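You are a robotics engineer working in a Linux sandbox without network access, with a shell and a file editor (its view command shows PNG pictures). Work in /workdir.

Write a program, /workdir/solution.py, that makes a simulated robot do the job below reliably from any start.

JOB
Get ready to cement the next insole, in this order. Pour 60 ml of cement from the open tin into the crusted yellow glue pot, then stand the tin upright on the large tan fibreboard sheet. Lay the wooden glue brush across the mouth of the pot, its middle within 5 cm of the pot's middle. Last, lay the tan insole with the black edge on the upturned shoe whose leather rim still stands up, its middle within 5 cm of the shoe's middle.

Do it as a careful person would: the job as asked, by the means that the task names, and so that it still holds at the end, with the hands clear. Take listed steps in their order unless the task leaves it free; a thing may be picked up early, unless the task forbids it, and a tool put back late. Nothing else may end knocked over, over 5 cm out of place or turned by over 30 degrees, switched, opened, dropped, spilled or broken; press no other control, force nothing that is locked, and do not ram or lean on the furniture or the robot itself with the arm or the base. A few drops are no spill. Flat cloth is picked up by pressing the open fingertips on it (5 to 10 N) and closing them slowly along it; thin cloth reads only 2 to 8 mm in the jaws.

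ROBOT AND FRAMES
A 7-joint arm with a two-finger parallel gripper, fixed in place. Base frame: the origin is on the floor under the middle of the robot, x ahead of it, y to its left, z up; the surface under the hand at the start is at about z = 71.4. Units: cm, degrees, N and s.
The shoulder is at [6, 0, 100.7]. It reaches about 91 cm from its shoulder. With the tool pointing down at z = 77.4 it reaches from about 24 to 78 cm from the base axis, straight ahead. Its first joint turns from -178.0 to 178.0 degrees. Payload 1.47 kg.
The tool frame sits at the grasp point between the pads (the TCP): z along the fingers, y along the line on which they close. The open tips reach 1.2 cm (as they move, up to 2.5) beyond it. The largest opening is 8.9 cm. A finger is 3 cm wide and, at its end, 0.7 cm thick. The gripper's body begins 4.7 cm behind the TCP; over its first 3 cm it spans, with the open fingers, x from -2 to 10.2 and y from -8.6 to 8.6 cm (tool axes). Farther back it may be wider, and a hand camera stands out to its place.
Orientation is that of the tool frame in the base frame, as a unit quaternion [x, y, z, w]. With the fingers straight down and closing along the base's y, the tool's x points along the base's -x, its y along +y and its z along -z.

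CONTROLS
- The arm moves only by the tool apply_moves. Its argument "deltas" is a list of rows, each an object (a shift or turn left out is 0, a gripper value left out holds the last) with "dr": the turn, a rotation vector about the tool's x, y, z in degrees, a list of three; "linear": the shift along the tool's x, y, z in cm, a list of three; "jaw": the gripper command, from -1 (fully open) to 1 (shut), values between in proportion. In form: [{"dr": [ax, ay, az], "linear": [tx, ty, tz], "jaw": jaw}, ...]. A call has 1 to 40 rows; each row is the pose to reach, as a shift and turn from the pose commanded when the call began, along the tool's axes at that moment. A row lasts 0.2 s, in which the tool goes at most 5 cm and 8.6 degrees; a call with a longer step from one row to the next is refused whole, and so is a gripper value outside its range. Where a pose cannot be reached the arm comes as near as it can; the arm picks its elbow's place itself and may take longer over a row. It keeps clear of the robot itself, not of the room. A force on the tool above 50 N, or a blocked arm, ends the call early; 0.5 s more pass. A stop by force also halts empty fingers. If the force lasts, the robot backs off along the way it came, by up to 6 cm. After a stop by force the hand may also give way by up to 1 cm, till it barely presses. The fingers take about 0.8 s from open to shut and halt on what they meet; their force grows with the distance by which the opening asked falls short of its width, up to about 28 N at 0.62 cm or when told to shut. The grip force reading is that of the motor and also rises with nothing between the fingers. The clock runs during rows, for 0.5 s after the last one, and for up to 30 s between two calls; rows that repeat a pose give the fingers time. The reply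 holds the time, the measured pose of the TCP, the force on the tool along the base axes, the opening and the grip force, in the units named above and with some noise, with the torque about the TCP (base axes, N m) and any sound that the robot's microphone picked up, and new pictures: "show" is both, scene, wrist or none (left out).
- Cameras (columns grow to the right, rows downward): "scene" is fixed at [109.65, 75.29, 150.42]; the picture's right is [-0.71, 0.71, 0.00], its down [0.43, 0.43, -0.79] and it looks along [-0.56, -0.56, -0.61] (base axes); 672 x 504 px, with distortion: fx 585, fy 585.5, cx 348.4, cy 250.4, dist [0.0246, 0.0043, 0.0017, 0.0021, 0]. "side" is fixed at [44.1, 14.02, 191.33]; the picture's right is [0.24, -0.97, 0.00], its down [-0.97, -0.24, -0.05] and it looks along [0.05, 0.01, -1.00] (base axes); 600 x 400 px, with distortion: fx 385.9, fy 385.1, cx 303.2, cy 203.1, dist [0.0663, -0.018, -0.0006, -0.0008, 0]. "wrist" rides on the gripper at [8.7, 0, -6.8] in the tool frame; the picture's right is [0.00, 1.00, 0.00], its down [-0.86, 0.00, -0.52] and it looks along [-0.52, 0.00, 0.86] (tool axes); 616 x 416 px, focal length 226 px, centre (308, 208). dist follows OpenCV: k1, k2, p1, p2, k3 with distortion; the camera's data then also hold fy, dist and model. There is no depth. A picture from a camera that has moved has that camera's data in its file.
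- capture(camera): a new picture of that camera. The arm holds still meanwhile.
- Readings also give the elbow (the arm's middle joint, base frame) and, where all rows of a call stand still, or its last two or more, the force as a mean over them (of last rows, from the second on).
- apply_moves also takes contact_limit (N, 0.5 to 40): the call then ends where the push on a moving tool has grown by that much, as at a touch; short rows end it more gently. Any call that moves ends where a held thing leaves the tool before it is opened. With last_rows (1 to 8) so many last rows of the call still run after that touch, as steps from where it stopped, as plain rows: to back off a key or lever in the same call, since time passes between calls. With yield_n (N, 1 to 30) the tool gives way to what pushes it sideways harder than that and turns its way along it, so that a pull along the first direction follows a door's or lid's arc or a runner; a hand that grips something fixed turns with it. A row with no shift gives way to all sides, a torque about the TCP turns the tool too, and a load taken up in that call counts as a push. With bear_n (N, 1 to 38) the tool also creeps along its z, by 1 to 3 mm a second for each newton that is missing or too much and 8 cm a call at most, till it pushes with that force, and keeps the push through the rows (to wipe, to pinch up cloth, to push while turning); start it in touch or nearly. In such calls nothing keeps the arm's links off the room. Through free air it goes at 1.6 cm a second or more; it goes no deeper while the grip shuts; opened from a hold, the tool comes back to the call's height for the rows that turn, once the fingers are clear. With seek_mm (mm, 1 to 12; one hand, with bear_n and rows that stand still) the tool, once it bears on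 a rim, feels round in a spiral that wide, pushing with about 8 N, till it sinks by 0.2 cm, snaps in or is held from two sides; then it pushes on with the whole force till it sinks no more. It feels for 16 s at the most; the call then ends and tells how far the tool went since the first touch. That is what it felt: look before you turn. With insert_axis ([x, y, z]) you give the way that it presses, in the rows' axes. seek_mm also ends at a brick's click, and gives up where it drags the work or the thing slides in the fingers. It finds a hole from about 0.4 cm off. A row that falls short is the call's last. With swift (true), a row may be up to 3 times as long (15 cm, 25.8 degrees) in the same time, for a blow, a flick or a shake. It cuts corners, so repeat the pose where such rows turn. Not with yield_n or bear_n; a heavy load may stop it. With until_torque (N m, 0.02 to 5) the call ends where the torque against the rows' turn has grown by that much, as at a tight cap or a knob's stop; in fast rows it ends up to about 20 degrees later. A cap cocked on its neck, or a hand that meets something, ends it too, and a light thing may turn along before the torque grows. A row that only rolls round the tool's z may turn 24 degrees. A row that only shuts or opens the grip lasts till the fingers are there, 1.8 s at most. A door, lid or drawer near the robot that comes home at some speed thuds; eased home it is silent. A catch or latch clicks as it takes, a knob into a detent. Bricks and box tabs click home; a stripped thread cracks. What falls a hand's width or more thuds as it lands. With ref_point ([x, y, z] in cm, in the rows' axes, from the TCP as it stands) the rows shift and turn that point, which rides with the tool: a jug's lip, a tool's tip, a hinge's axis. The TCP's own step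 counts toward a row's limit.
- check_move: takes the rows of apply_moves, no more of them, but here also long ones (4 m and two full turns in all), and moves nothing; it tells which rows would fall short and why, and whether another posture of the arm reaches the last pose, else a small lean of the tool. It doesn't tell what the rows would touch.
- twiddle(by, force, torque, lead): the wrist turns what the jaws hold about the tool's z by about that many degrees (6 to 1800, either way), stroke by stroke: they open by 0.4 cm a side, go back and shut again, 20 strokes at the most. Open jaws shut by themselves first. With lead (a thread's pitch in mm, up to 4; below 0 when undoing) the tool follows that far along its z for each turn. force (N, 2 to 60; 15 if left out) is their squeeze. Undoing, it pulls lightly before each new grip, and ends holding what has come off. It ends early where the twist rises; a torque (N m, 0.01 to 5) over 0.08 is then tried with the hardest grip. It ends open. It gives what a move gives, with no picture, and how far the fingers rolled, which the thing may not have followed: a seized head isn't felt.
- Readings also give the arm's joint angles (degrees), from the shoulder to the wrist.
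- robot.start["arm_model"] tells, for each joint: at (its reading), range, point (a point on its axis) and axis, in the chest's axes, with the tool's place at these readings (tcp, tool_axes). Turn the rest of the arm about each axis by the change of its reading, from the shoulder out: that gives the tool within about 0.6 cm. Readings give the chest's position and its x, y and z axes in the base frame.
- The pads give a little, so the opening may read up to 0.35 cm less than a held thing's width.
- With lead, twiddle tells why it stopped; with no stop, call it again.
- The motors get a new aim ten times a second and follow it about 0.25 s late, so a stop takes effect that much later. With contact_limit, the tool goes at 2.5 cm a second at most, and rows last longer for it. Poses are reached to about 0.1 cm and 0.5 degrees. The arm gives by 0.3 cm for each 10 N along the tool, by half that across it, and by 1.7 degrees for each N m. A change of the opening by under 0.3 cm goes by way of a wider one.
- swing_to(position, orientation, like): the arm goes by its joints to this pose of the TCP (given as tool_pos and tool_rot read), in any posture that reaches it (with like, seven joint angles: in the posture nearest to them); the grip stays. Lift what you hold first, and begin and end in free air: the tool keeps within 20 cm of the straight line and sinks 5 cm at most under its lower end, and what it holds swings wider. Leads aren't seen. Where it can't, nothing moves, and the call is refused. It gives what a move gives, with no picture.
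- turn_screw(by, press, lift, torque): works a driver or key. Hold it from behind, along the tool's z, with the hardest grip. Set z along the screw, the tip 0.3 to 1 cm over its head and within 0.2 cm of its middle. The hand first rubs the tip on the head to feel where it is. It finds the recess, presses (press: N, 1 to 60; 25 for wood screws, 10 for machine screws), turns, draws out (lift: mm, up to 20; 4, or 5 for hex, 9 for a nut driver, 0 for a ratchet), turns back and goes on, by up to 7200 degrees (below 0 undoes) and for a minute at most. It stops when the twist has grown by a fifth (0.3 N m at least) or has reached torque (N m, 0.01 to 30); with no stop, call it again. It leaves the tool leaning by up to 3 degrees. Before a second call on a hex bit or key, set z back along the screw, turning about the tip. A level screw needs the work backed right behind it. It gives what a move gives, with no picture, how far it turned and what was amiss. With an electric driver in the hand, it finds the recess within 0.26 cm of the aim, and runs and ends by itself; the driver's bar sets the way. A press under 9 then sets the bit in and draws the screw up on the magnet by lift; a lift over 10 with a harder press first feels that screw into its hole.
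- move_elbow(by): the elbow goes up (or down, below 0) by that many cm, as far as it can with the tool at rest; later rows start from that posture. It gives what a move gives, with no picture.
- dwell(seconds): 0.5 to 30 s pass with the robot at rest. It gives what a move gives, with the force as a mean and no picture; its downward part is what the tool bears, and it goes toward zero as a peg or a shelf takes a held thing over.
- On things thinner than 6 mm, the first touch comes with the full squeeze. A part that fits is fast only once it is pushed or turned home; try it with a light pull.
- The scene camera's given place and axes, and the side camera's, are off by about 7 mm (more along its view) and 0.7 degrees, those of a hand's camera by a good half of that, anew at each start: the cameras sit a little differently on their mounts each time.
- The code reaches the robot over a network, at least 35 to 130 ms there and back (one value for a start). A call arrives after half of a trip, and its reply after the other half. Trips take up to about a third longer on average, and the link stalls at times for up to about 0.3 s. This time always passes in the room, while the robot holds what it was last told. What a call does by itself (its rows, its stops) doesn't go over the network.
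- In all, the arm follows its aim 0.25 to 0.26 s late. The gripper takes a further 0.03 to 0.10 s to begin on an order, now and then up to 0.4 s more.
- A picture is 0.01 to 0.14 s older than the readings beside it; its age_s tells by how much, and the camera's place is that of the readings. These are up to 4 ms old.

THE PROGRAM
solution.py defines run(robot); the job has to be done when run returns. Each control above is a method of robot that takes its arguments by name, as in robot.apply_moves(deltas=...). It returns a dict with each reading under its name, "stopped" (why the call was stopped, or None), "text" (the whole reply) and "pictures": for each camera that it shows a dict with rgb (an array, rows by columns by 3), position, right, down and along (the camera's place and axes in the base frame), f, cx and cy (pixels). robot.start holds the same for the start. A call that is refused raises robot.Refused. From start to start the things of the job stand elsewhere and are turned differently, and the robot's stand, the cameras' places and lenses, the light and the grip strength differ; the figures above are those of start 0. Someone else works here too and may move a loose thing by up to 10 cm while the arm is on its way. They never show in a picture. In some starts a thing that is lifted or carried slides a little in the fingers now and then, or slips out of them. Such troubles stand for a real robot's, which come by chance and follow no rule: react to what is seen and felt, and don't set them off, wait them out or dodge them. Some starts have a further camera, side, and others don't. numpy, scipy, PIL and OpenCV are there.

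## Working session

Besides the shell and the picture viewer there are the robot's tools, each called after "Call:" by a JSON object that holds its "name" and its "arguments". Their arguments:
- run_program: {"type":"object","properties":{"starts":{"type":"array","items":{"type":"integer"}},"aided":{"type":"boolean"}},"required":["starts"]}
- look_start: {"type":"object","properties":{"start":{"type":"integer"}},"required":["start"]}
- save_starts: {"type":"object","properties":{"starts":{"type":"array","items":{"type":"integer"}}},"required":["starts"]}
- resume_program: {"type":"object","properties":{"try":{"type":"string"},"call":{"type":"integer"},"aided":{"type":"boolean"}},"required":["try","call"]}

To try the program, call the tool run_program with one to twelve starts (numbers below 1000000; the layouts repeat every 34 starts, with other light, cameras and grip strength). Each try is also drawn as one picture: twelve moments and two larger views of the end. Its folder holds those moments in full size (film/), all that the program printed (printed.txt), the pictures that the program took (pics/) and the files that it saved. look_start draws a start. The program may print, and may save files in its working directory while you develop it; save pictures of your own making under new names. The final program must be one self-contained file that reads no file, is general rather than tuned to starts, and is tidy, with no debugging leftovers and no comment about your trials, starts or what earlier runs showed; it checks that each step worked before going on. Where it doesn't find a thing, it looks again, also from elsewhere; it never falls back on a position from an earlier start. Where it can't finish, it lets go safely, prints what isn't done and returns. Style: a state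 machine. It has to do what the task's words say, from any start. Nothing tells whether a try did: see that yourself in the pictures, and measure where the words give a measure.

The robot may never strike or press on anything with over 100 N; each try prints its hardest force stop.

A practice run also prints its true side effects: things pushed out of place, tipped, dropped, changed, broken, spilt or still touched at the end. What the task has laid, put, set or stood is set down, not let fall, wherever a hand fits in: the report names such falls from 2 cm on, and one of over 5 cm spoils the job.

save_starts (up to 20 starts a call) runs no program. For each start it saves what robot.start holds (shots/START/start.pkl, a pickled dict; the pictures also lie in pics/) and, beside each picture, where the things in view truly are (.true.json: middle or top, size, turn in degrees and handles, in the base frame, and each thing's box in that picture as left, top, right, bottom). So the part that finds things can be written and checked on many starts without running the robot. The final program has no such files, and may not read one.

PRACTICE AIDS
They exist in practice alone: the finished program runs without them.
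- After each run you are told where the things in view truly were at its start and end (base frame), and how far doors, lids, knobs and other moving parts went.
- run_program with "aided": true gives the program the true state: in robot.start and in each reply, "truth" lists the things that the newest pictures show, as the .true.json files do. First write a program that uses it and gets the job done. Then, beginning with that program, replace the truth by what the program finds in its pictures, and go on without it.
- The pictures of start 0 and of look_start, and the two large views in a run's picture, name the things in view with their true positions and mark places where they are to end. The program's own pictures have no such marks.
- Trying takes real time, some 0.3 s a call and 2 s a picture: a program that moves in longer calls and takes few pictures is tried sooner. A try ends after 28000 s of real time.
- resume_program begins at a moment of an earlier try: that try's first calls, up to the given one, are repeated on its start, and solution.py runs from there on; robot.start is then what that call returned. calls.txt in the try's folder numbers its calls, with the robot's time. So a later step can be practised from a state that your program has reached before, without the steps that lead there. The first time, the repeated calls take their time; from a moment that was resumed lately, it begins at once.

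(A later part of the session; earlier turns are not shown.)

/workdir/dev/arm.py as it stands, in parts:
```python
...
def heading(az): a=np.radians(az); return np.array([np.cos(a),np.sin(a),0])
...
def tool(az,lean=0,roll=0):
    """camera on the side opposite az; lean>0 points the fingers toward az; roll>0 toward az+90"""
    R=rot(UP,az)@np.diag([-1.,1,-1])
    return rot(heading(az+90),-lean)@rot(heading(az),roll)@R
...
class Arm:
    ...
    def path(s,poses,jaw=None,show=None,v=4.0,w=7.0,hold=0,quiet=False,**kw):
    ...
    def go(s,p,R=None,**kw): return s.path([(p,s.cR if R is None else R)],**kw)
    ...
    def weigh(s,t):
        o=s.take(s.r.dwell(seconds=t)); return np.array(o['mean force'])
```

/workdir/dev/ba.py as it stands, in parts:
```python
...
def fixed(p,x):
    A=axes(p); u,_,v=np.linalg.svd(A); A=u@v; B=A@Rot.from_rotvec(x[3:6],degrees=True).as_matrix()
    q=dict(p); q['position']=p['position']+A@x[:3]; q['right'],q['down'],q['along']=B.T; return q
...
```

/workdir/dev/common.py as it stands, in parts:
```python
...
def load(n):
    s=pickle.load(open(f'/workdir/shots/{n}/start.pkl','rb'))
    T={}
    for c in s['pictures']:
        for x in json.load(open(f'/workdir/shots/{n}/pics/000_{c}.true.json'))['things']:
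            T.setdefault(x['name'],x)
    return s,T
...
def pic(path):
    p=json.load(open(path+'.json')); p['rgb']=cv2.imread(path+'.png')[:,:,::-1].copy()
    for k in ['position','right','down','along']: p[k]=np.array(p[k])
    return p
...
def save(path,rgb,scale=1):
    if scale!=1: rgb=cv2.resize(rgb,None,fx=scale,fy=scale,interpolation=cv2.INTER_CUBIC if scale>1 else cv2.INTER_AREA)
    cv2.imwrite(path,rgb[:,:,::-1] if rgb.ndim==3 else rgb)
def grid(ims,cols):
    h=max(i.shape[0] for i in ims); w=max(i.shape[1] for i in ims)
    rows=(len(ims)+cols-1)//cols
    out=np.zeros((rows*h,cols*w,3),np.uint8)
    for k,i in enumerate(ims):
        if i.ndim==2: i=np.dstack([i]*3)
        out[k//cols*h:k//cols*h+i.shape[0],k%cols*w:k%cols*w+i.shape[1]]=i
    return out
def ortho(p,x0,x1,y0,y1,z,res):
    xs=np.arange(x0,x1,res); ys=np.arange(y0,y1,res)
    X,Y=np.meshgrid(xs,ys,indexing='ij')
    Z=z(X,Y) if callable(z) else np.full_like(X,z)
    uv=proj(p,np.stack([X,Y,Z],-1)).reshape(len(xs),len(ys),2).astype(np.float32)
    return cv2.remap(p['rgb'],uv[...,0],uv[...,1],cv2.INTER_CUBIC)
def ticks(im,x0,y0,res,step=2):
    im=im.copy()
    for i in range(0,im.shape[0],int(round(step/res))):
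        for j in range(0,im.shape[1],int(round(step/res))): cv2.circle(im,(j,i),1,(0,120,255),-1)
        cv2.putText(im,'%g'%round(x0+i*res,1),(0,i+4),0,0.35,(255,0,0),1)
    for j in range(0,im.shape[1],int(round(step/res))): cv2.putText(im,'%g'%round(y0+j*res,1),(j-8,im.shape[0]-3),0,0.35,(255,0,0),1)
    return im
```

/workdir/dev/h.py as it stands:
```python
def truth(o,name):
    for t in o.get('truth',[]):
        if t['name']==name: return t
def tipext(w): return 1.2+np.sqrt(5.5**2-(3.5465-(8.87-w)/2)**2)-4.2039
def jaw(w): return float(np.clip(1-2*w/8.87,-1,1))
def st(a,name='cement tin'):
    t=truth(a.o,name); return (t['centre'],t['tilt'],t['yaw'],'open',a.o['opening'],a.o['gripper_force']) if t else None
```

View /workdir/out/a.png

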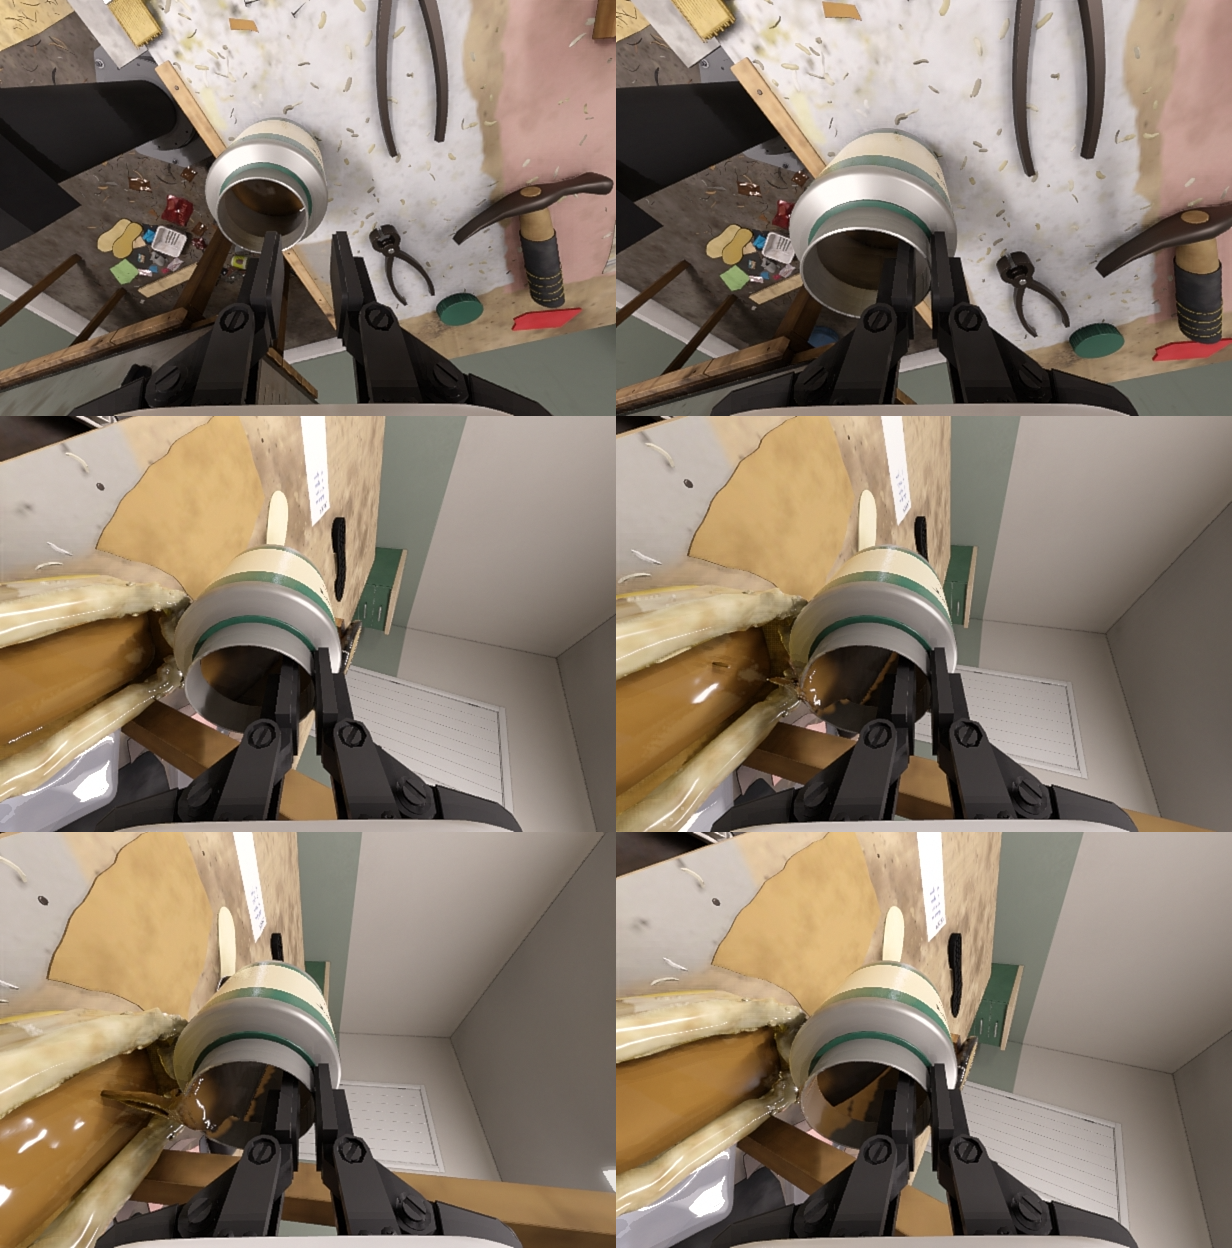

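View /workdir/out/b.png

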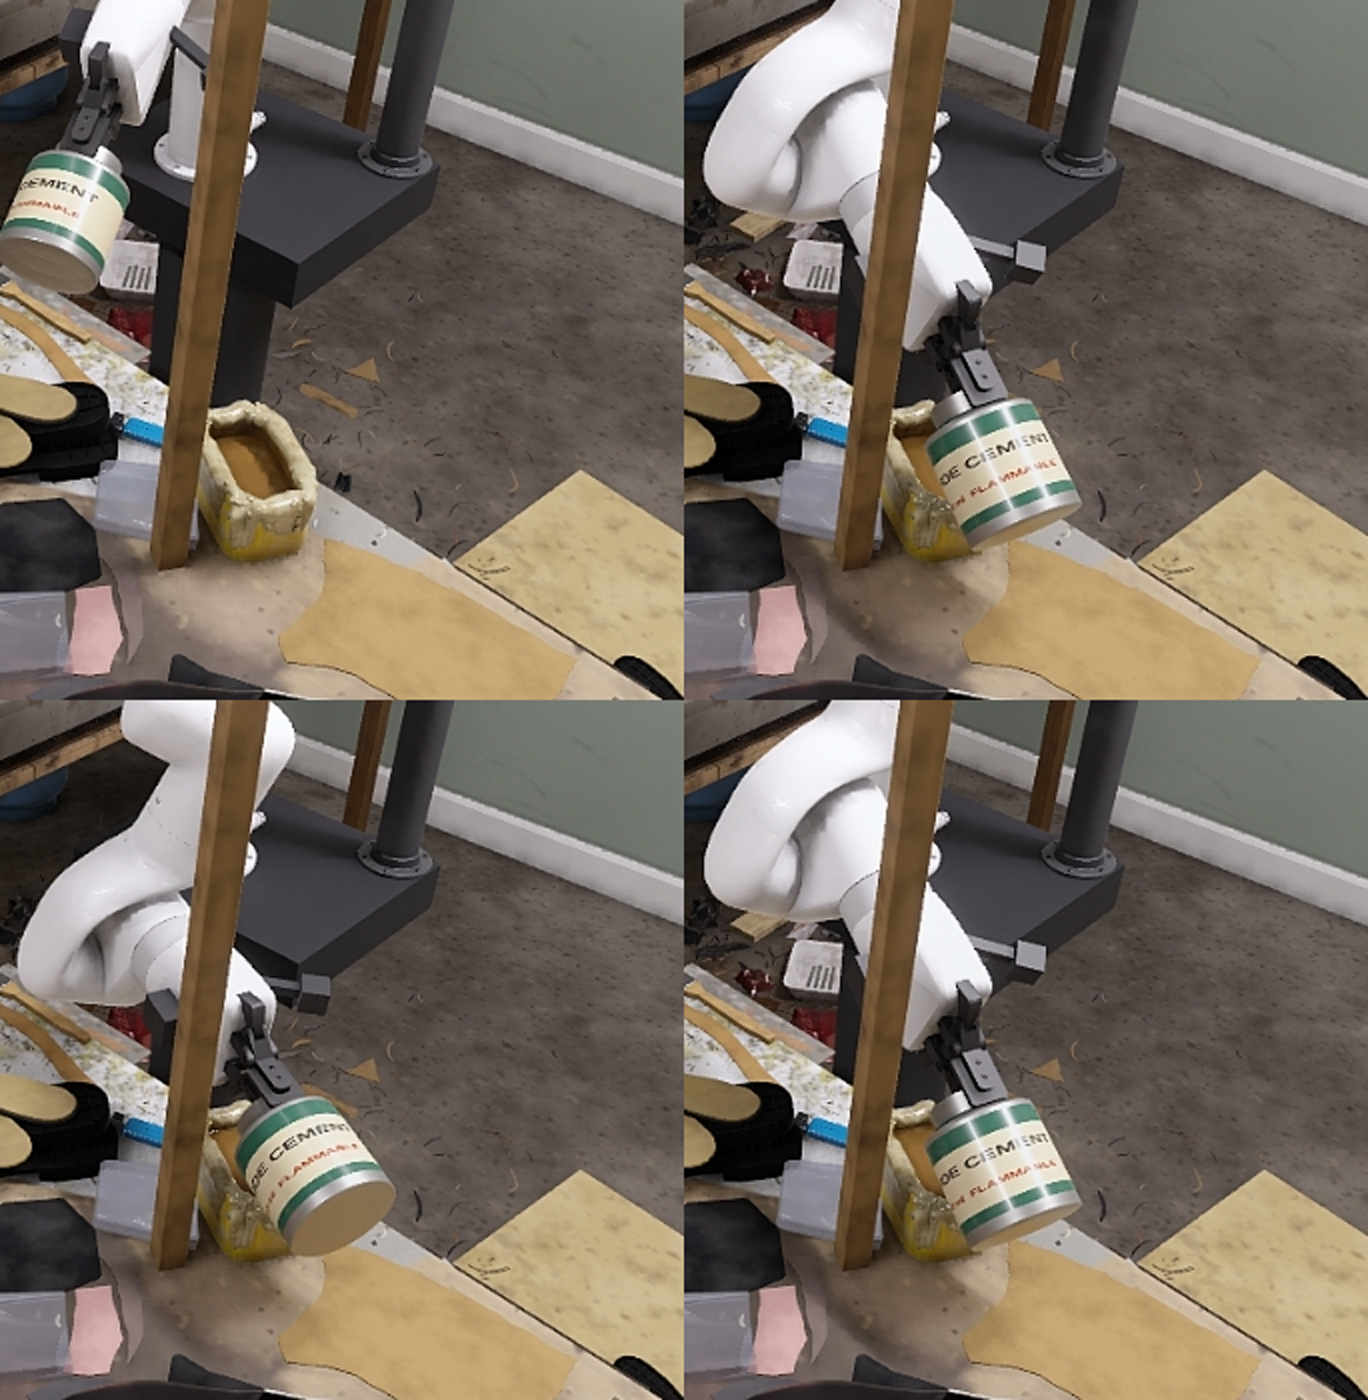

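```bash
cd /workdir; head -20 runs/008_start0/calls.txt; ls runs/008_start0; cat > dev/vol.py <<'EOF'
import numpy as np
def V(t,R=4.42,r=2.93,z1=8.2,z2=9.2,H=11,z0=0.15,head=0):
    z=np.arange(z0,H,0.01)+0.005; rad=np.interp(z,[0,z1,z2,H],[R,R,r,r]); t=np.radians(t)
    s=(-r+((H-z)*np.cos(t)+head)/np.sin(t)); c=np.clip(-s/rad,-1,1)
    return (rad**2*(np.arccos(c)-c*np.sqrt(1-c*c))).sum()*0.01
if __name__=='__main__':
    for t in range(66,104,2): print(t,round(V(t),1),round(V(t,head=0.2),1))
EOF
python3 dev/vol.py
```

```text
1 1.2 s apply_moves
2 3.8 s swing_to
3 5.6 s apply_moves
4 8.4 s apply_moves
5 10.3 s apply_moves
6 12.9 s apply_moves
7 17.4 s apply_moves
8 23.0 s apply_moves
9 26.8 s apply_moves
10 28.8 s apply_moves
11 30.9 s apply_moves
12 61.6 s dwell
13 92.1 s dwell
14 94.1 s apply_moves
15 99.7 s dwell
16 110.2 s dwell
17 111.8 s apply_moves
18 117.4 s dwell
19 127.9 s dwell
20 129.5 s apply_moves
calls.txt
film
film.png
pics
printed.txt
solution.py
66 264.5 282.2
68 244.2 261.7
70 224.3 241.5
72 204.9 221.9
74 186.1 202.7
76 167.8 184.0
78 150.1 165.9
80 133.0 148.3
82 116.5 131.3
84 100.7 115.0
86 85.5 99.3
88 71.2 84.3
90 57.6 70.0
92 45.1 56.6
94 33.6 44.1
96 23.5 32.9
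98 15.2 23.1
100 9.8 15.6
102 6.4 10.8
```

```bash
cd /workdir; cat > dev/e6.py <<'EOF'
def run(robot):
    a=Arm(robot)
    pot=np.array([47.5,38.3,75.3])
    lip=np.array([0,-5.75,0.75]); haz=68; h=heading(haz); left=heading(haz+90)
    def pose(t,z,az=haz,at=None):
        Rt=tool(az-90,0,t); at=pot[:2]+1.0*h[:2] if at is None else at
        return np.r_[at,z]-Rt@lip,Rt
    w0=np.mean([a.weigh(30)[2] for _ in range(3)]); print('w0',w0)
    height=lambda t: 79.4+1.5/np.sin(np.radians(t))+max(0,5.2/np.tan(np.radians(t)))
    for t in [76,81,86,92,102,110]:
        a.go(*pose(t,height(t)+(1 if t>85 else 0)),v=0.5,w=1,hold=2,show='wrist',quiet=True); s=st(a)
        ws=[a.weigh(d)[2]-w0 for d in (5,10,15,30,30)]
        a.go(a.cp,show='wrist',quiet=True)
        print(t,s,np.round(ws,2),a.o['joint angles'],np.round(a.p-a.cp,2))
    a.go(a.cp,show='both',quiet=True)
    a.go(*pose(65,84.3),v=1,w=2,hold=2,show='both'); print(st(a))
    w1=np.mean([a.weigh(30)[2] for _ in range(3)]); print('w1',w1,w1-w0)
EOF
cat dev/arm.py dev/h.py dev/e6.py > solution.py
```

```text
(no output)
```

Call:
{"name": "resume_program", "arguments": {"try": "008_start0", "call": 11, "aided": true}}

```text
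start 0: the program ran to its end; ended at 795 s after 50 calls; force stops 0; side effects: cement tin tipped; spilled 49 ml or g; cement tin is still touched; something was spilt; picture: runs/009_start0/film.png
truly, at the start (base frame, cm): cement tin middle [45.3, -17.8, 77.5], turned 23.0 degrees; yellow glue pot middle [47.5, 38.3, 75.3], turned -120.0 degrees; tan fibreboard sheet middle [49.5, 55.6, 72.1], turned -90.0 degrees; glue brush middle [40.9, 4.4, 72.4], turned -90.0 degrees; leather-backed tan insole middle [56.6, 10.0, 75.3], turned -75.0 degrees; cemented black shoe middle [80.0, -7.0, 78.4], turned 90.0 degrees; curved fibreboard strip middle [45.3, 10.4, 72.2], turned -90.0 degrees; lighter button middle [47.4, 23.1, 72.6], slid to -0.0 (shut 0.0, open 0.4); bent red copper wire middle [50.4, 19.5, 72.3], turned -89.0 degrees; blue lighter middle [46.8, 26.5, 72.5], turned -70.0 degrees; red wire end middle [43.5, 31.1, 72.1], turned -90.0 degrees; plain tan insole middle [57.9, 10.6, 74.3], turned -102.0 degrees; black 28 cm right-foot rubber sole middle [60.5, 15.2, 74.6], turned -36.0 degrees; packet of tacks middle [53.8, 7.0, 72.3], turned -62.0 degrees; wide fibreboard strip middle [55.3, 11.7, 72.1], turned -90.0 degrees; fibreboard sliver middle [51.7, -0.1, 72.1], turned -90.0 degrees
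truly, at the end (base frame, cm): cement tin middle [50.1, 45.0, 84.6], turned 135.0 degrees; yellow glue pot middle [47.5, 38.3, 75.3], turned -120.0 degrees; tan fibreboard sheet middle [49.5, 55.6, 72.1], turned -90.0 degrees; glue brush middle [40.9, 4.4, 72.4], turned -90.0 degrees; leather-backed tan insole middle [56.6, 10.0, 75.3], turned -75.0 degrees; cemented black shoe middle [80.0, -7.0, 78.4], turned 90.0 degrees; clear plastic bag middle [53.9, 32.2, 73.1]; blue lighter middle [46.8, 26.5, 72.5], turned -70.0 degrees; taupe leather offcut middle [63.0, 37.6, 72.2], turned -90.0 degrees; lighter button middle [47.4, 23.1, 72.6], slid to -0.0 (shut 0.0, open 0.4); pink foam offcut middle [66.6, 37.7, 72.1], turned -90.0 degrees; black leather quarter middle [65.7, 50.5, 72.1], turned -90.0 degrees; black shoe upper middle [67.8, 52.0, 75.6], turned -52.0 degrees; black leather vamp middle [66.0, 28.0, 72.1], turned -90.0 degrees; bent red copper wire middle [50.5, 19.5, 72.3], turned -89.0 degrees; small clear plastic bag middle [71.6, 33.9, 72.6]
truly, parts that move: lighter button slides from 0 (shut) to 4 (open) mm: -0 at the start, -0 to -0 on the way, -0 at the end; lasting pincers handle turns from 0 (shut) to 32 (open) degrees: 3.9 at the start, 3.9 to 3.9 on the way, 3.9 at the end; tack pulling nippers handle turns from 0 (shut) to 32 (open) degrees: 4 at the start, 4 to 4 on the way, 4 at the end; cemented shoe right quarter margin turns from 0 (shut) to 72 (open) degrees: 72 at the start, 72 to 72 on the way, 72 at the end; cemented shoe right heel corner margin turns from 0 (shut) to 72 (open) degrees: 72 at the start, 72 to 72 on the way, 72 at the end; cemented shoe right waist margin turns from 0 (shut) to 72 (open) degrees: 72 at the start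, 72 to 72 on the way, 72 at the end
w0 -2.61
76 ([50.0, 44.8, 83.9], 74, 144.0, 'open', 0.77, 28.0) [0.1  0.18 0.16 0.16 0.18] [56.7, 49.5, -35.1, 125.5, -38.4, -83.1, -62.6] [-0.1   0.01  0.01]
81 ([50.0, 44.7, 83.9], 79, 148.0, 'open', 0.77, 28.2) [0.17 0.06 0.23 0.13 0.19] [55.4, 54.1, -33.2, 123.9, -34.1, -89.9, -64.3] [-0.04  0.04 -0.08]
86 ([50.0, 44.4, 84.9], 84, 153.0, 'open', 0.77, 28.0) [0.56 0.68 0.61 0.66 0.68] [49.6, 54.7, -26.3, 123.3, -33.1, -93.6, -69.8] [ 0.02 -0.01 -0.05]
92 ([49.8, 44.2, 85.2], 91, 159.0, 'open', 0.77, 27.7) [0.96 1.03 1.07 1.04 1.03] [34.9, 56.0, -9.6, 121.6, -37.6, -94.7, -82.1] [0.   0.05 0.03]
go [47.2 37.4 87.4] err [0.2  0.16 0.38] [-2.3  0.4 -0.4] [18.7, 61.4, 7.9, 118.9, -45.8, -94.8, -95.4] open 0.77 27.9 stopped in row 9: the arm was blocked (forearm on something outside); the commanded pose is now the measured one
102 ([49.8, 43.7, 86.2], 98, 166.0, 'open', 0.77, 27.9) [1.52 1.48 1.59 1.65 1.67] [18.7, 61.4, 7.9, 118.8, -45.8, -94.9, -95.5] [ 0.02 -0.01  0.04]
go [46.9 36.8 87.1] err [0.88 0.42 1.37] [-8.6  2.1 -1. ] [15.9, 61.7, 10.4, 118.5, -47.4, -94.5, -97.6] open 0.77 27.6 stopped in row 3: the arm was blocked (forearm on something outside); the commanded pose is now the measured one
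110 ([50.3, 43.2, 87.1], 100, 167.0, 'open', 0.77, 27.6) [1.65 1.68 1.63 1.68 1.7 ] [15.9, 61.7, 10.4, 118.5, -47.3, -94.5, -97.7] [ 0.02 -0.01  0.01]
go [48.5 40.9 89.8] err [-0.01 -0.04 -0.22] [-0.1  0.  -0.1] [11.2, 31.9, 15.5, 130.2, -50.6, -46.1, -80.0] open 0.79 27.8 None
([50.2, 45.0, 84.6], 64, 135.0, 'open', 0.79, 27.8)
w1 -0.93 1.6799999999999997
```

```bash
cd /workdir; python3 -c "
import sys; sys.path.insert(0,'dev')
from common import *
fs=sorted(glob.glob('runs/009_start0/pics/*_wrist.png'))
print(fs)
ims=[]
for f in fs[-15:-3]:
    im=cv2.resize(pic(f[:-4])['rgb'][150:400,0:330],None,fx=1.3,fy=1.3,interpolation=cv2.INTER_CUBIC); cv2.putText(im,f[-13:-10],(5,20),0,0.7,(255,0,0),2); ims.append(im)
save('out/a.png',grid(ims,4))
"
```

```text
['runs/009_start0/pics/016_wrist.png', 'runs/009_start0/pics/023_wrist.png', 'runs/009_start0/pics/034_wrist.png', 'runs/009_start0/pics/035_wrist.png', 'runs/009_start0/pics/045_wrist.png', 'runs/009_start0/pics/046_wrist.png', 'runs/009_start0/pics/055_wrist.png', 'runs/009_start0/pics/056_wrist.png', 'runs/009_start0/pics/065_wrist.png', 'runs/009_start0/pics/066_wrist.png', 'runs/009_start0/pics/075_wrist.png', 'runs/009_start0/pics/076_wrist.png', 'runs/009_start0/pics/084_wrist.png', 'runs/009_start0/pics/085_wrist.png', 'runs/009_start0/pics/086_wrist.png']
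```

View /workdir/out/a.png

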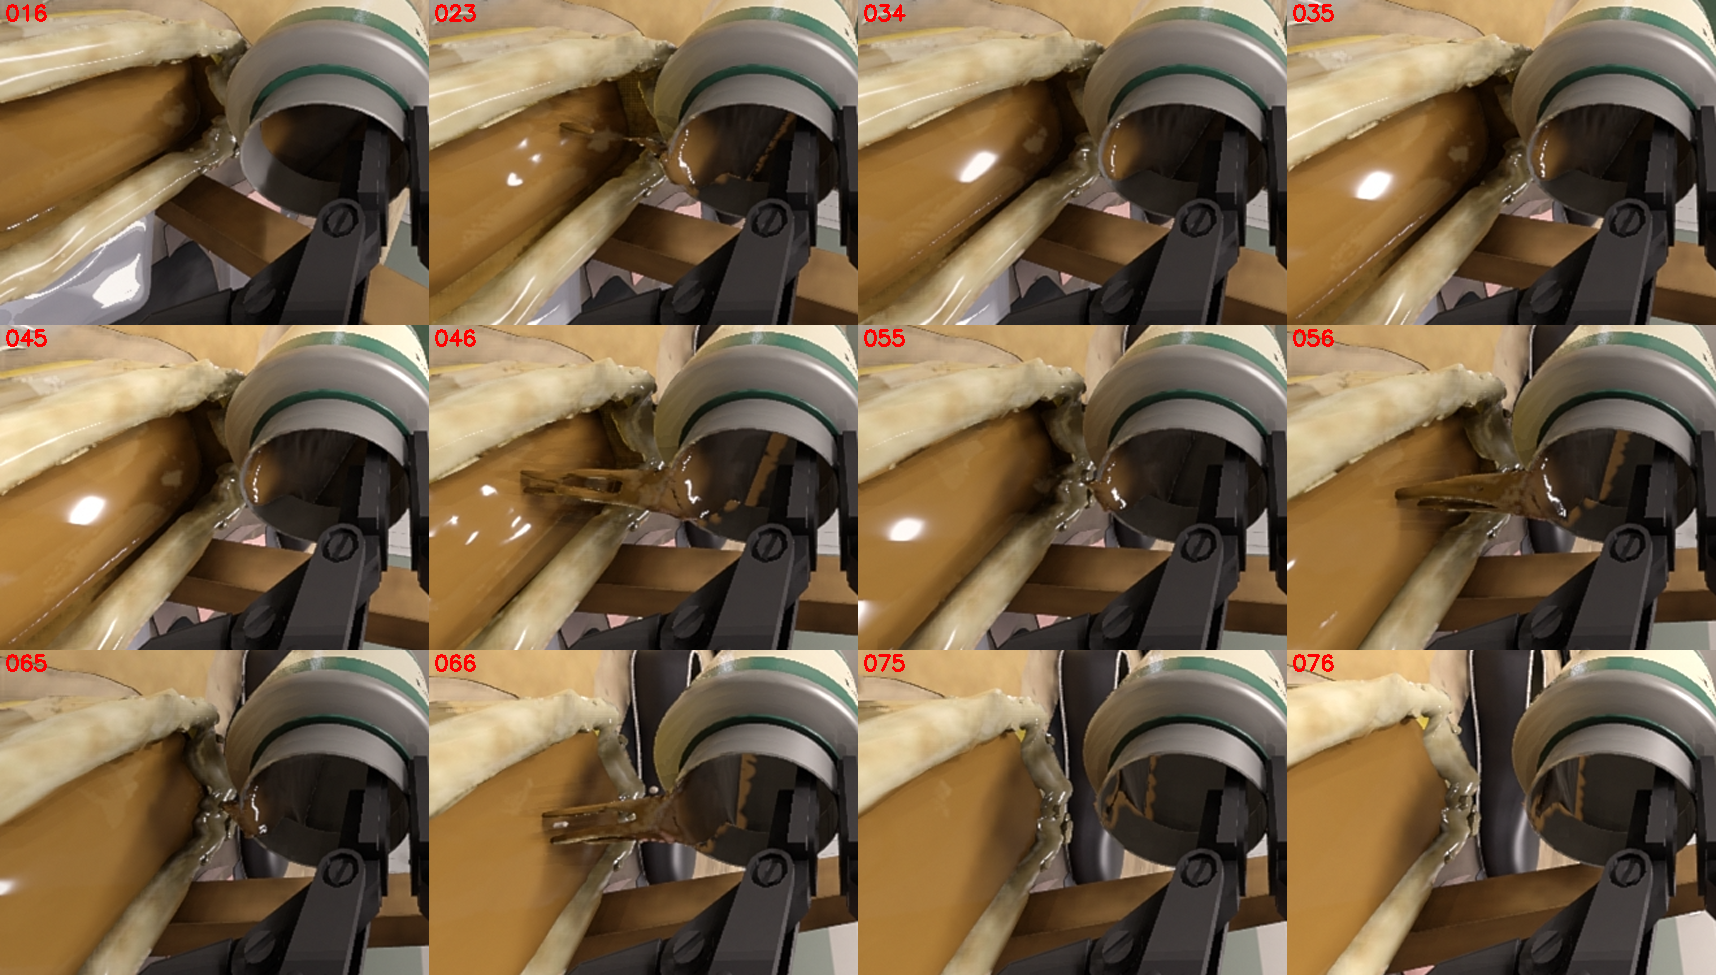

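```bash
cd /workdir; cat > dev/e7.py <<'EOF'
def run(robot):
    a=Arm(robot)
    lip=np.array([0,-5.75,0.75]); L=a.p+a.R@lip; az=np.degrees(np.arctan2(a.R[1,2],a.R[0,2]))
    def pose(t):
        Rt=tool(az-90,0,t); return L+3*heading(az)-Rt@lip,Rt
    a.go(*pose(65),v=1,hold=2,quiet=True)
    w0=np.mean([a.weigh(30)[2] for _ in range(2)]); print('w0',w0)
    for t in list(range(70,90))+[92,96,100,110,120]:
        a.go(*pose(t),v=0.5,w=0.5,hold=2,show='wrist',quiet=True); s=st(a)
        ws=[a.weigh(d)[2]-w0 for d in (2,15)]
        print(t,s[1],np.round(ws,2),a.o['joint angles'][5],end=' | ')
    w1=np.mean([a.weigh(30)[2] for _ in range(2)]); print('w1',w1,w1-w0)
EOF
cat dev/arm.py dev/h.py dev/e7.py > solution.py
```

```text
(no output)
```

Call:
{"name": "resume_program", "arguments": {"try": "008_start0", "call": 8, "aided": true}}

```text
start 0: the program crashed; ended at 559 s after 75 calls; force stops 0; side effects: cement tin tipped; spilled 200 ml or g; cement tin is still touched; something was spilt; picture: runs/010_start0/film.png
truly, at the start (base frame, cm): cement tin middle [45.3, -17.8, 77.5], turned 23.0 degrees; yellow glue pot middle [47.5, 38.3, 75.3], turned -120.0 degrees; tan fibreboard sheet middle [49.5, 55.6, 72.1], turned -90.0 degrees; glue brush middle [40.9, 4.4, 72.4], turned -90.0 degrees; leather-backed tan insole middle [56.6, 10.0, 75.3], turned -75.0 degrees; cemented black shoe middle [80.0, -7.0, 78.4], turned 90.0 degrees; curved fibreboard strip middle [45.3, 10.4, 72.2], turned -90.0 degrees; lighter button middle [47.4, 23.1, 72.6], slid to -0.0 (shut 0.0, open 0.4); bent red copper wire middle [50.4, 19.5, 72.3], turned -89.0 degrees; blue lighter middle [46.8, 26.5, 72.5], turned -70.0 degrees; red wire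 end middle [43.5, 31.1, 72.1], turned -90.0 degrees; plain tan insole middle [57.9, 10.6, 74.3], turned -102.0 degrees; black 28 cm right-foot rubber sole middle [60.5, 15.2, 74.6], turned -36.0 degrees; packet of tacks middle [53.8, 7.0, 72.3], turned -62.0 degrees; wide fibreboard strip middle [55.3, 11.7, 72.1], turned -90.0 degrees; fibreboard sliver middle [51.7, -0.1, 72.1], turned -90.0 degrees
truly, at the end (base frame, cm): cement tin middle [51.3, 19.0, 99.9], turned 130.0 degrees; yellow glue pot middle [47.5, 38.3, 75.3], turned -120.0 degrees; tan fibreboard sheet middle [49.5, 55.6, 72.1], turned -90.0 degrees; glue brush middle [40.3, 4.4, 72.4], turned -89.0 degrees; leather-backed tan insole middle [56.6, 10.0, 75.3], turned -75.0 degrees; cemented black shoe middle [80.0, -7.0, 78.4], turned 90.0 degrees; curved fibreboard strip middle [44.9, 11.8, 72.6], turned -100.0 degrees; bent red copper wire middle [50.9, 19.4, 72.3], turned -82.0 degrees; lighter button middle [47.4, 23.1, 72.6], slid to -0.0 (shut 0.0, open 0.4); black 28 cm right-foot rubber sole middle [60.5, 15.1, 74.6], turned -36.0 degrees; plain tan insole middle [57.9, 10.6, 74.3], turned -102.0 degrees; blue lighter middle [46.8, 26.5, 72.5], turned -70.0 degrees; wide fibreboard strip middle [55.3, 11.7, 72.1], turned -90.0 degrees; packet of tacks middle [53.8, 7.0, 72.3], turned -62.0 degrees; black 28 cm right-foot rubber sole middle [61.6, 17.5, 73.0], turned -34.0 degrees; clear plastic bag middle [53.9, 32.2, 73.2]
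truly, parts that move: lighter button slides from 0 (shut) to 4 (open) mm: -0 at the start, -0 to -0 on the way, -0 at the end; lasting pincers handle turns from 0 (shut) to 32 (open) degrees: 3.9 at the start, 3.9 to 3.9 on the way, 3.9 at the end; tack pulling nippers handle turns from 0 (shut) to 32 (open) degrees: 4 at the start, 4 to 4 on the way, 4 at the end; cemented shoe right quarter margin turns from 0 (shut) to 72 (open) degrees: 72 at the start, 72 to 72 on the way, 72 at the end; cemented shoe right heel corner margin turns from 0 (shut) to 72 (open) degrees: 72 at the start, 72 to 72 on the way, 72 at the end; cemented shoe right waist margin turns from 0 (shut) to 72 (open) degrees: 72 at the start, 72 to 72 on the way, 72 at the end
w0 -2.5949999999999998
70 69 [-0.02 -0.07] -48.0 | 71 70 [-0.02 -0.12] -49.8 | 72 71 [ 0.09 -0.04] -52.1 | 73 72 [ 0.   -0.03] -54.2 | 74 73 [0.19 0.04] -56.8 | 75 74 [0.12 0.05] -58.8 | 76 75 [ 0.   -0.04] -61.1 | 77 76 [-0.11 -0.01] -63.3 | 78 77 [0.04 0.14] -65.2 | 79 78 [0.06 0.13] -67.8 | 80 78 [0.18 0.14] -69.7 | 81 80 [0.2  0.19] -72.8 | 82 81 [-0.07  0.16] -75.1 | 83 82 [0.04 0.18] -76.8 | 84 83 [0.4  0.59] -78.9 | 85 84 [0.42 0.54] -81.4 | 86 85 [0.61 0.56] -83.3 | 87 86 [0.58 0.64] -85.6 | 88 87 [0.64 0.54] -87.6 | 89 88 [0.5  0.58] -89.9 | 92 91 [0.84 1.03] -94.8 | 96 95 [1.   0.96] -94.6 | 100 99 [1.48 1.47] -94.7 | Traceback (most recent call last):
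  File "<frozen runpy>", line 203, in _run_module_as_main
  File "<frozen runpy>", line 88, in _run_code
  File "solution.py", line 82, in run
    ws=[a.weigh(d)[2]-w0 for d in (2,15)]
        ~~~~~~~^^^
  File "solution.py", line 65, in weigh
    o=s.take(s.r.dwell(seconds=t)); return np.array(o['mean force'])
             ~~~~~~~~~^^^^^^^^^^^
    return self._answer()
           ~~~~~~~~~~~~^^
Refused: the controller broke the call off; the robot may have moved
```

```bash
cd /workdir; python3 -c "
import sys; sys.path.insert(0,'dev')
from common import *
fs=sorted(glob.glob('runs/010_start0/pics/*_wrist.png'))
print(len(fs))
ims=[]
ts=list(range(70,90))+[92,96,100,110]
for f,t in zip(fs[-24:],ts):
    im=cv2.resize(pic(f[:-4])['rgb'][200:350,100:320],None,fx=1.3,fy=1.3,interpolation=cv2.INTER_CUBIC); cv2.putText(im,f[-13:-10]+' '+str(t),(5,20),0,0.7,(255,0,0),2); ims.append(im)
save('out/a.png',grid(ims,6))
"
```

```text
25
```

View /workdir/out/a.png

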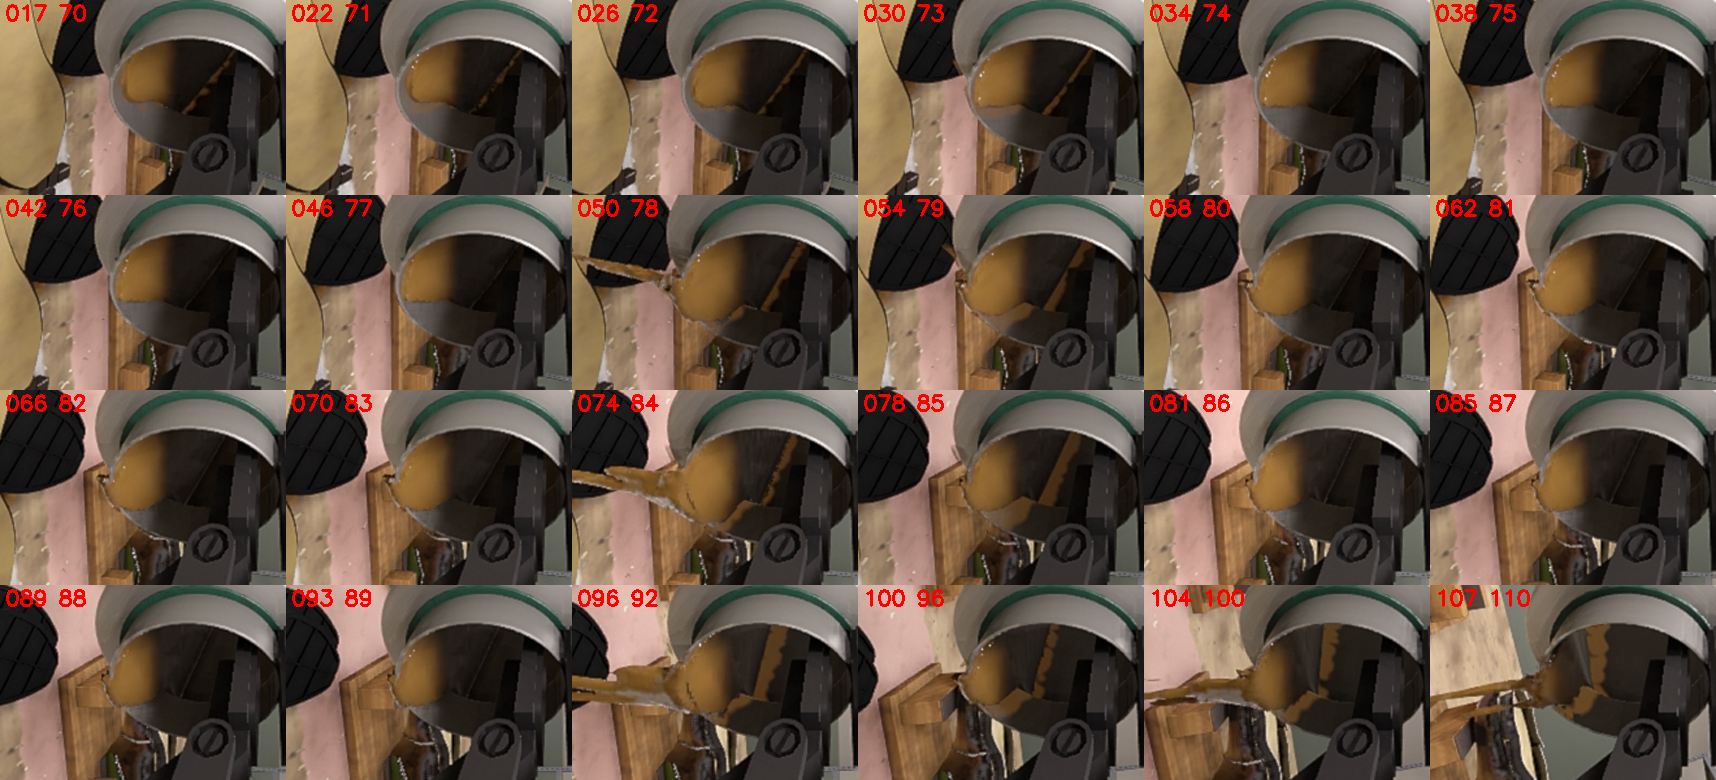

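```bash
cd /workdir; cat > dev/e7.py <<'EOF'
def run(robot):
    a=Arm(robot)
    lip=np.array([0,-5.75,0.75]); L=a.p+a.R@lip; az=np.degrees(np.arctan2(a.R[1,2],a.R[0,2]))
    def pose(t):
        Rt=tool(az-90,0,t); return L+3*heading(az)-Rt@lip,Rt
    a.go(*pose(65),v=1,hold=2,quiet=True)
    w0=np.mean([a.weigh(30)[2] for _ in range(2)]); print('w0',w0)
    for t in [74,76,78,80,81,82,83,84,85,86]:
        a.go(*pose(t),v=0.5,w=1,hold=2,show='wrist',quiet=True); s=st(a)
        w=a.weigh(10)[2]-w0
        a.go(*pose(65),v=0.5,w=2,hold=2,quiet=True)
        print(t,s[1],np.round([w,a.weigh(30)[2]-w0],2),end=' | ')
    w1=np.mean([a.weigh(30)[2] for _ in range(2)]); print('w1',w1,w1-w0)
EOF
cat dev/arm.py dev/h.py dev/e7.py > solution.py
```

```text
(no output)
```

Call:
{"name": "resume_program", "arguments": {"try": "008_start0", "call": 8, "aided": true}}

```text
start 0: the program ran to its end; ended at 626 s after 45 calls; force stops 0; side effects: cement tin tipped; spilled 97 ml or g; cement tin is still touched; something was spilt; picture: runs/011_start0/film.png
truly, at the start (base frame, cm): cement tin middle [45.3, -17.8, 77.5], turned 23.0 degrees; yellow glue pot middle [47.5, 38.3, 75.3], turned -120.0 degrees; tan fibreboard sheet middle [49.5, 55.6, 72.1], turned -90.0 degrees; glue brush middle [40.9, 4.4, 72.4], turned -90.0 degrees; leather-backed tan insole middle [56.6, 10.0, 75.3], turned -75.0 degrees; cemented black shoe middle [80.0, -7.0, 78.4], turned 90.0 degrees; curved fibreboard strip middle [45.3, 10.4, 72.2], turned -90.0 degrees; lighter button middle [47.4, 23.1, 72.6], slid to -0.0 (shut 0.0, open 0.4); bent red copper wire middle [50.4, 19.5, 72.3], turned -89.0 degrees; blue lighter middle [46.8, 26.5, 72.5], turned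 -70.0 degrees; red wire end middle [43.5, 31.1, 72.1], turned -90.0 degrees; plain tan insole middle [57.9, 10.6, 74.3], turned -102.0 degrees; black 28 cm right-foot rubber sole middle [60.5, 15.2, 74.6], turned -36.0 degrees; packet of tacks middle [53.8, 7.0, 72.3], turned -62.0 degrees; wide fibreboard strip middle [55.3, 11.7, 72.1], turned -90.0 degrees; fibreboard sliver middle [51.7, -0.1, 72.1], turned -90.0 degrees
truly, at the end (base frame, cm): cement tin middle [53.4, 19.6, 95.5], turned 87.0 degrees; yellow glue pot middle [47.5, 38.3, 75.3], turned -120.0 degrees; tan fibreboard sheet middle [49.5, 55.6, 72.1], turned -90.0 degrees; glue brush middle [40.9, 4.4, 72.4], turned -90.0 degrees; leather-backed tan insole middle [56.6, 10.0, 75.3], turned -75.0 degrees; cemented black shoe middle [80.0, -7.0, 78.4], turned 90.0 degrees; black 28 cm right-foot rubber sole middle [60.5, 15.1, 74.6], turned -36.0 degrees; bent red copper wire middle [50.4, 19.5, 72.3], turned -89.0 degrees; lighter button middle [47.4, 23.1, 72.6], slid to -0.0 (shut 0.0, open 0.4); plain tan insole middle [57.9, 10.5, 74.3], turned -102.0 degrees; blue lighter middle [46.8, 26.5, 72.5], turned -70.0 degrees; curved fibreboard strip middle [45.3, 10.4, 72.2], turned -90.0 degrees; black 28 cm right-foot rubber sole middle [61.6, 17.5, 73.0], turned -34.0 degrees; wide fibreboard strip middle [55.3, 11.7, 72.1], turned -90.0 degrees; packet of tacks middle [53.8, 7.0, 72.3], turned -62.0 degrees; clear plastic bag middle [53.9, 32.2, 73.2]
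truly, parts that move: lighter button slides from 0 (shut) to 4 (open) mm: -0 at the start, -0 to -0 on the way, -0 at the end
w0 -2.5949999999999998
74 73 [0.01 0.  ] | 76 75 [0.   0.14] | 78 77 [0.16 0.22] | 80 79 [0.31 0.31] | 81 80 [0.51 0.4 ] | 82 81 [0.53 0.53] | 83 82 [0.59 0.61] | 84 83 [0.66 0.62] | 85 84 [0.84 0.73] | 86 85 [0.79 0.8 ] | w1 -1.78 0.8149999999999997
```

```bash
cd /workdir; python3 -c "
import sys; sys.path.insert(0,'dev')
from ba import *
x=np.load('dev/cal0.npy')
P=lambda n: fixed(pic('runs/007_start0/pics/%03d_wrist'%n),x)
zf=lambda X,Y: 75.65+np.tan(np.radians(6))*((X-56.6)*np.cos(np.radians(105))+(Y-10)*np.sin(np.radians(105)))
a=[ticks(ortho(P(n),48,66,-6,26,zf,0.04),48,-6,0.04) for n in (3,6)]
b=[ticks(ortho(P(n),72,88,-23,9,z,0.04),72,-23,0.04) for n,z in ((8,84.2),(11,84.2))]
save('out/a.png',grid(a+b,2))
save('out/b.png',grid([P(n)['rgb'] for n in (5,6,9,11)],2))
import collections
for n in list(range(34)):
    s,T=load(n); S=np.array(s['arm_model']['point'][0])[:2]; b=lambda p: round(float(np.degrees(np.arctan2(p[1]-S[1],p[0]-S[0])))); r=lambda p: round(float(np.hypot(p[1]-S[1],p[0]-S[0])))
    print(n,'tcp',b(s['tool_pos']),r(s['tool_pos']),s['tool_pos'][2],np.round(s['joint angles']).astype(int).tolist(),[(k.split()[-1],b(T[k]['centre']),r(T[k]['centre'])) for k in ['cement tin','yellow glue pot','tan fibreboard sheet','cemented black shoe'] if k in T])
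"
```

```text
0 tcp 26 34 110.46 [69, -33, -30, 119, -16, 90, -137] [('tin', -24, 43), ('pot', 43, 56), ('sheet', 52, 71), ('shoe', -5, 74)]
1 tcp 0 31 107.79 [75, -58, -43, 126, -36, 101, -139] [('tin', -19, 42), ('pot', 46, 60), ('sheet', 54, 75), ('shoe', -2, 74)]
2 tcp 7 33 107.3 [75, -48, -44, 124, -31, 94, -140] [('tin', -26, 44), ('pot', 43, 56), ('sheet', 52, 71), ('shoe', -5, 74)]
3 tcp 46 49 104.15 [46, 2, 0, 102, 0, 76, -134] [('tin', -6, 45), ('pot', 46, 67), ('sheet', 54, 82), ('shoe', 2, 79)]
4 tcp -22 39 107.63 [-40, -18, 15, 117, 5, 81, 153] [('tin', -26, 49), ('pot', 39, 60), ('sheet', 49, 74), ('shoe', -5, 79)]
5 tcp 57 49 106.81 [56, 1, 1, 99, 0, 80, -123] [('tin', -21, 51), ('pot', 43, 64), ('sheet', 51, 78), ('shoe', -1, 79)]
6 tcp 64 40 104.82 [64, -15, -1, 119, 0, 76, -116] [('tin', -6, 44), ('pot', 46, 67), ('sheet', 54, 82), ('shoe', 2, 79)]
7 tcp 30 41 104.36 [65, -16, -31, 118, -8, 76, -143] [('tin', -17, 46), ('pot', 43, 64), ('sheet', 51, 78), ('shoe', -1, 79)]
8 tcp 46 49 103.73 [46, 2, 0, 103, 0, 75, -134] [('tin', -22, 47), ('pot', 43, 64), ('sheet', 51, 78), ('shoe', -1, 79)]
9 tcp 97 44 110.49 [95, -7, 2, 102, 0, 85, -84] [('tin', 11, 49), ('pot', 82, 54), ('sheet', 93, 67), ('shoe', 36, 77)]
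10 tcp -7 37 106.39 [74, -48, -54, 118, -37, 94, -151] [('tin', -20, 40), ('pot', 49, 64), ('sheet', 56, 79), ('shoe', 2, 74)]
11 tcp -6 38 102.46 [76, -51, -57, 124, -41, 90, -148] [('tin', -12, 40), ('pot', 49, 64), ('sheet', 56, 79), ('shoe', 2, 74)]
12 tcp 20 41 112.48 [93, -26, -56, 102, -21, 92, -141] [('tin', -62, 52), ('pot', -9, 66), ('sheet', 1, 79), ('shoe', -49, 86)]
13 tcp 90 38 105.23 [90, -20, 0, 123, 0, 77, -90] [('tin', 12, 52), ('pot', 82, 54), ('sheet', 93, 67), ('shoe', 36, 77)]
14 tcp -4 30 108.85 [73, -59, -42, 124, -36, 104, -142] [('tin', -28, 43), ('pot', 49, 64), ('sheet', 56, 79), ('shoe', 2, 74)]
15 tcp -9 34 110.24 [-94, -56, 47, 116, 39, 106, 129] [('tin', -12, 46), ('pot', 46, 67), ('sheet', 54, 82), ('shoe', 2, 79)]
16 tcp 4 33 111.38 [85, -54, -45, 116, -36, 105, -136] [('tin', -5, 40), ('pot', 49, 64), ('sheet', 56, 79), ('shoe', 2, 74)]
17 tcp 35 48 103.6 [32, 1, 3, 105, 0, 75, -145] [('tin', -15, 47), ('pot', 43, 63), ('sheet', 51, 78), ('shoe', -1, 79)]
18 tcp 56 38 101.99 [56, -18, 0, 126, 0, 72, -124] [('tin', -20, 47), ('pot', 39, 60), ('sheet', 49, 74), ('shoe', -5, 79)]
19 tcp 54 50 110.27 [53, 4, 1, 90, 0, 86, -126] [('tin', -12, 45), ('pot', 46, 67), ('sheet', 54, 82), ('shoe', 2, 79)]
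20 tcp 20 39 104.81 [82, -31, -50, 120, -23, 81, -139] [('tin', -21, 47), ('pot', 43, 64), ('sheet', 51, 78), ('shoe', -1, 79)]
21 tcp -5 44 103.5 [84, -38, -69, 112, -35, 85, -156] [('tin', -11, 47), ('pot', 43, 64), ('sheet', 51, 78), ('shoe', -1, 79)]
22 tcp 9 33 109.03 [77, -47, -43, 121, -30, 96, -139] [('tin', -22, 41), ('pot', 43, 56), ('sheet', 52, 71), ('shoe', -5, 74)]
23 tcp 74 45 111.87 [72, -4, 2, 97, 0, 88, -106] [('tin', -24, 47), ('pot', 46, 67), ('sheet', 54, 82), ('shoe', 2, 79)]
24 tcp 66 40 104.31 [67, -16, -1, 121, 0, 75, -114] [('tin', -19, 46), ('pot', 43, 56), ('sheet', 52, 71), ('shoe', -5, 74)]
25 tcp 40 49 102.56 [38, 2, 2, 105, 0, 73, -140] [('tin', -21, 49), ('pot', 43, 63), ('sheet', 51, 78), ('shoe', -1, 79)]
26 tcp 36 41 112.09 [45, -13, -7, 105, -2, 88, -142] [('tin', -20, 49), ('pot', 43, 64), ('sheet', 51, 78), ('shoe', -1, 79)]
27 tcp 2 45 102.92 [91, -32, -72, 111, -31, 81, -153] [('tin', -14, 45), ('pot', 46, 67), ('sheet', 54, 82), ('shoe', 2, 79)]
28 tcp 77 37 105.57 [76, -21, 0, 123, 0, 78, -103] [('tin', -15, 46), ('pot', 46, 67), ('sheet', 54, 82), ('shoe', 2, 79)]
29 tcp 68 50 103.63 [68, 5, 0, 100, 0, 75, -112] [('tin', -5, 40), ('pot', 49, 64), ('sheet', 56, 79), ('shoe', 2, 74)]
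30 tcp 77 34 104.48 [77, -27, 0, 130, 0, 77, -103] [('tin', -23, 42), ('pot', 46, 60), ('sheet', 54, 75), ('shoe', -2, 74)]
31 tcp 72 40 102.14 [73, -16, -1, 124, 0, 72, -108] [('tin', -16, 46), ('pot', 43, 64), ('sheet', 51, 78), ('shoe', -1, 79)]
32 tcp 31 48 110.22 [26, 1, 5, 94, 0, 85, -149] [('tin', -20, 44), ('pot', 46, 60), ('sheet', 54, 75), ('shoe', -2, 74)]
33 tcp 69 47 105.92 [68, -3, 0, 105, 0, 78, -111] [('tin', 11, 50), ('pot', 82, 54), ('sheet', 93, 67), ('shoe', 36, 77)]
```

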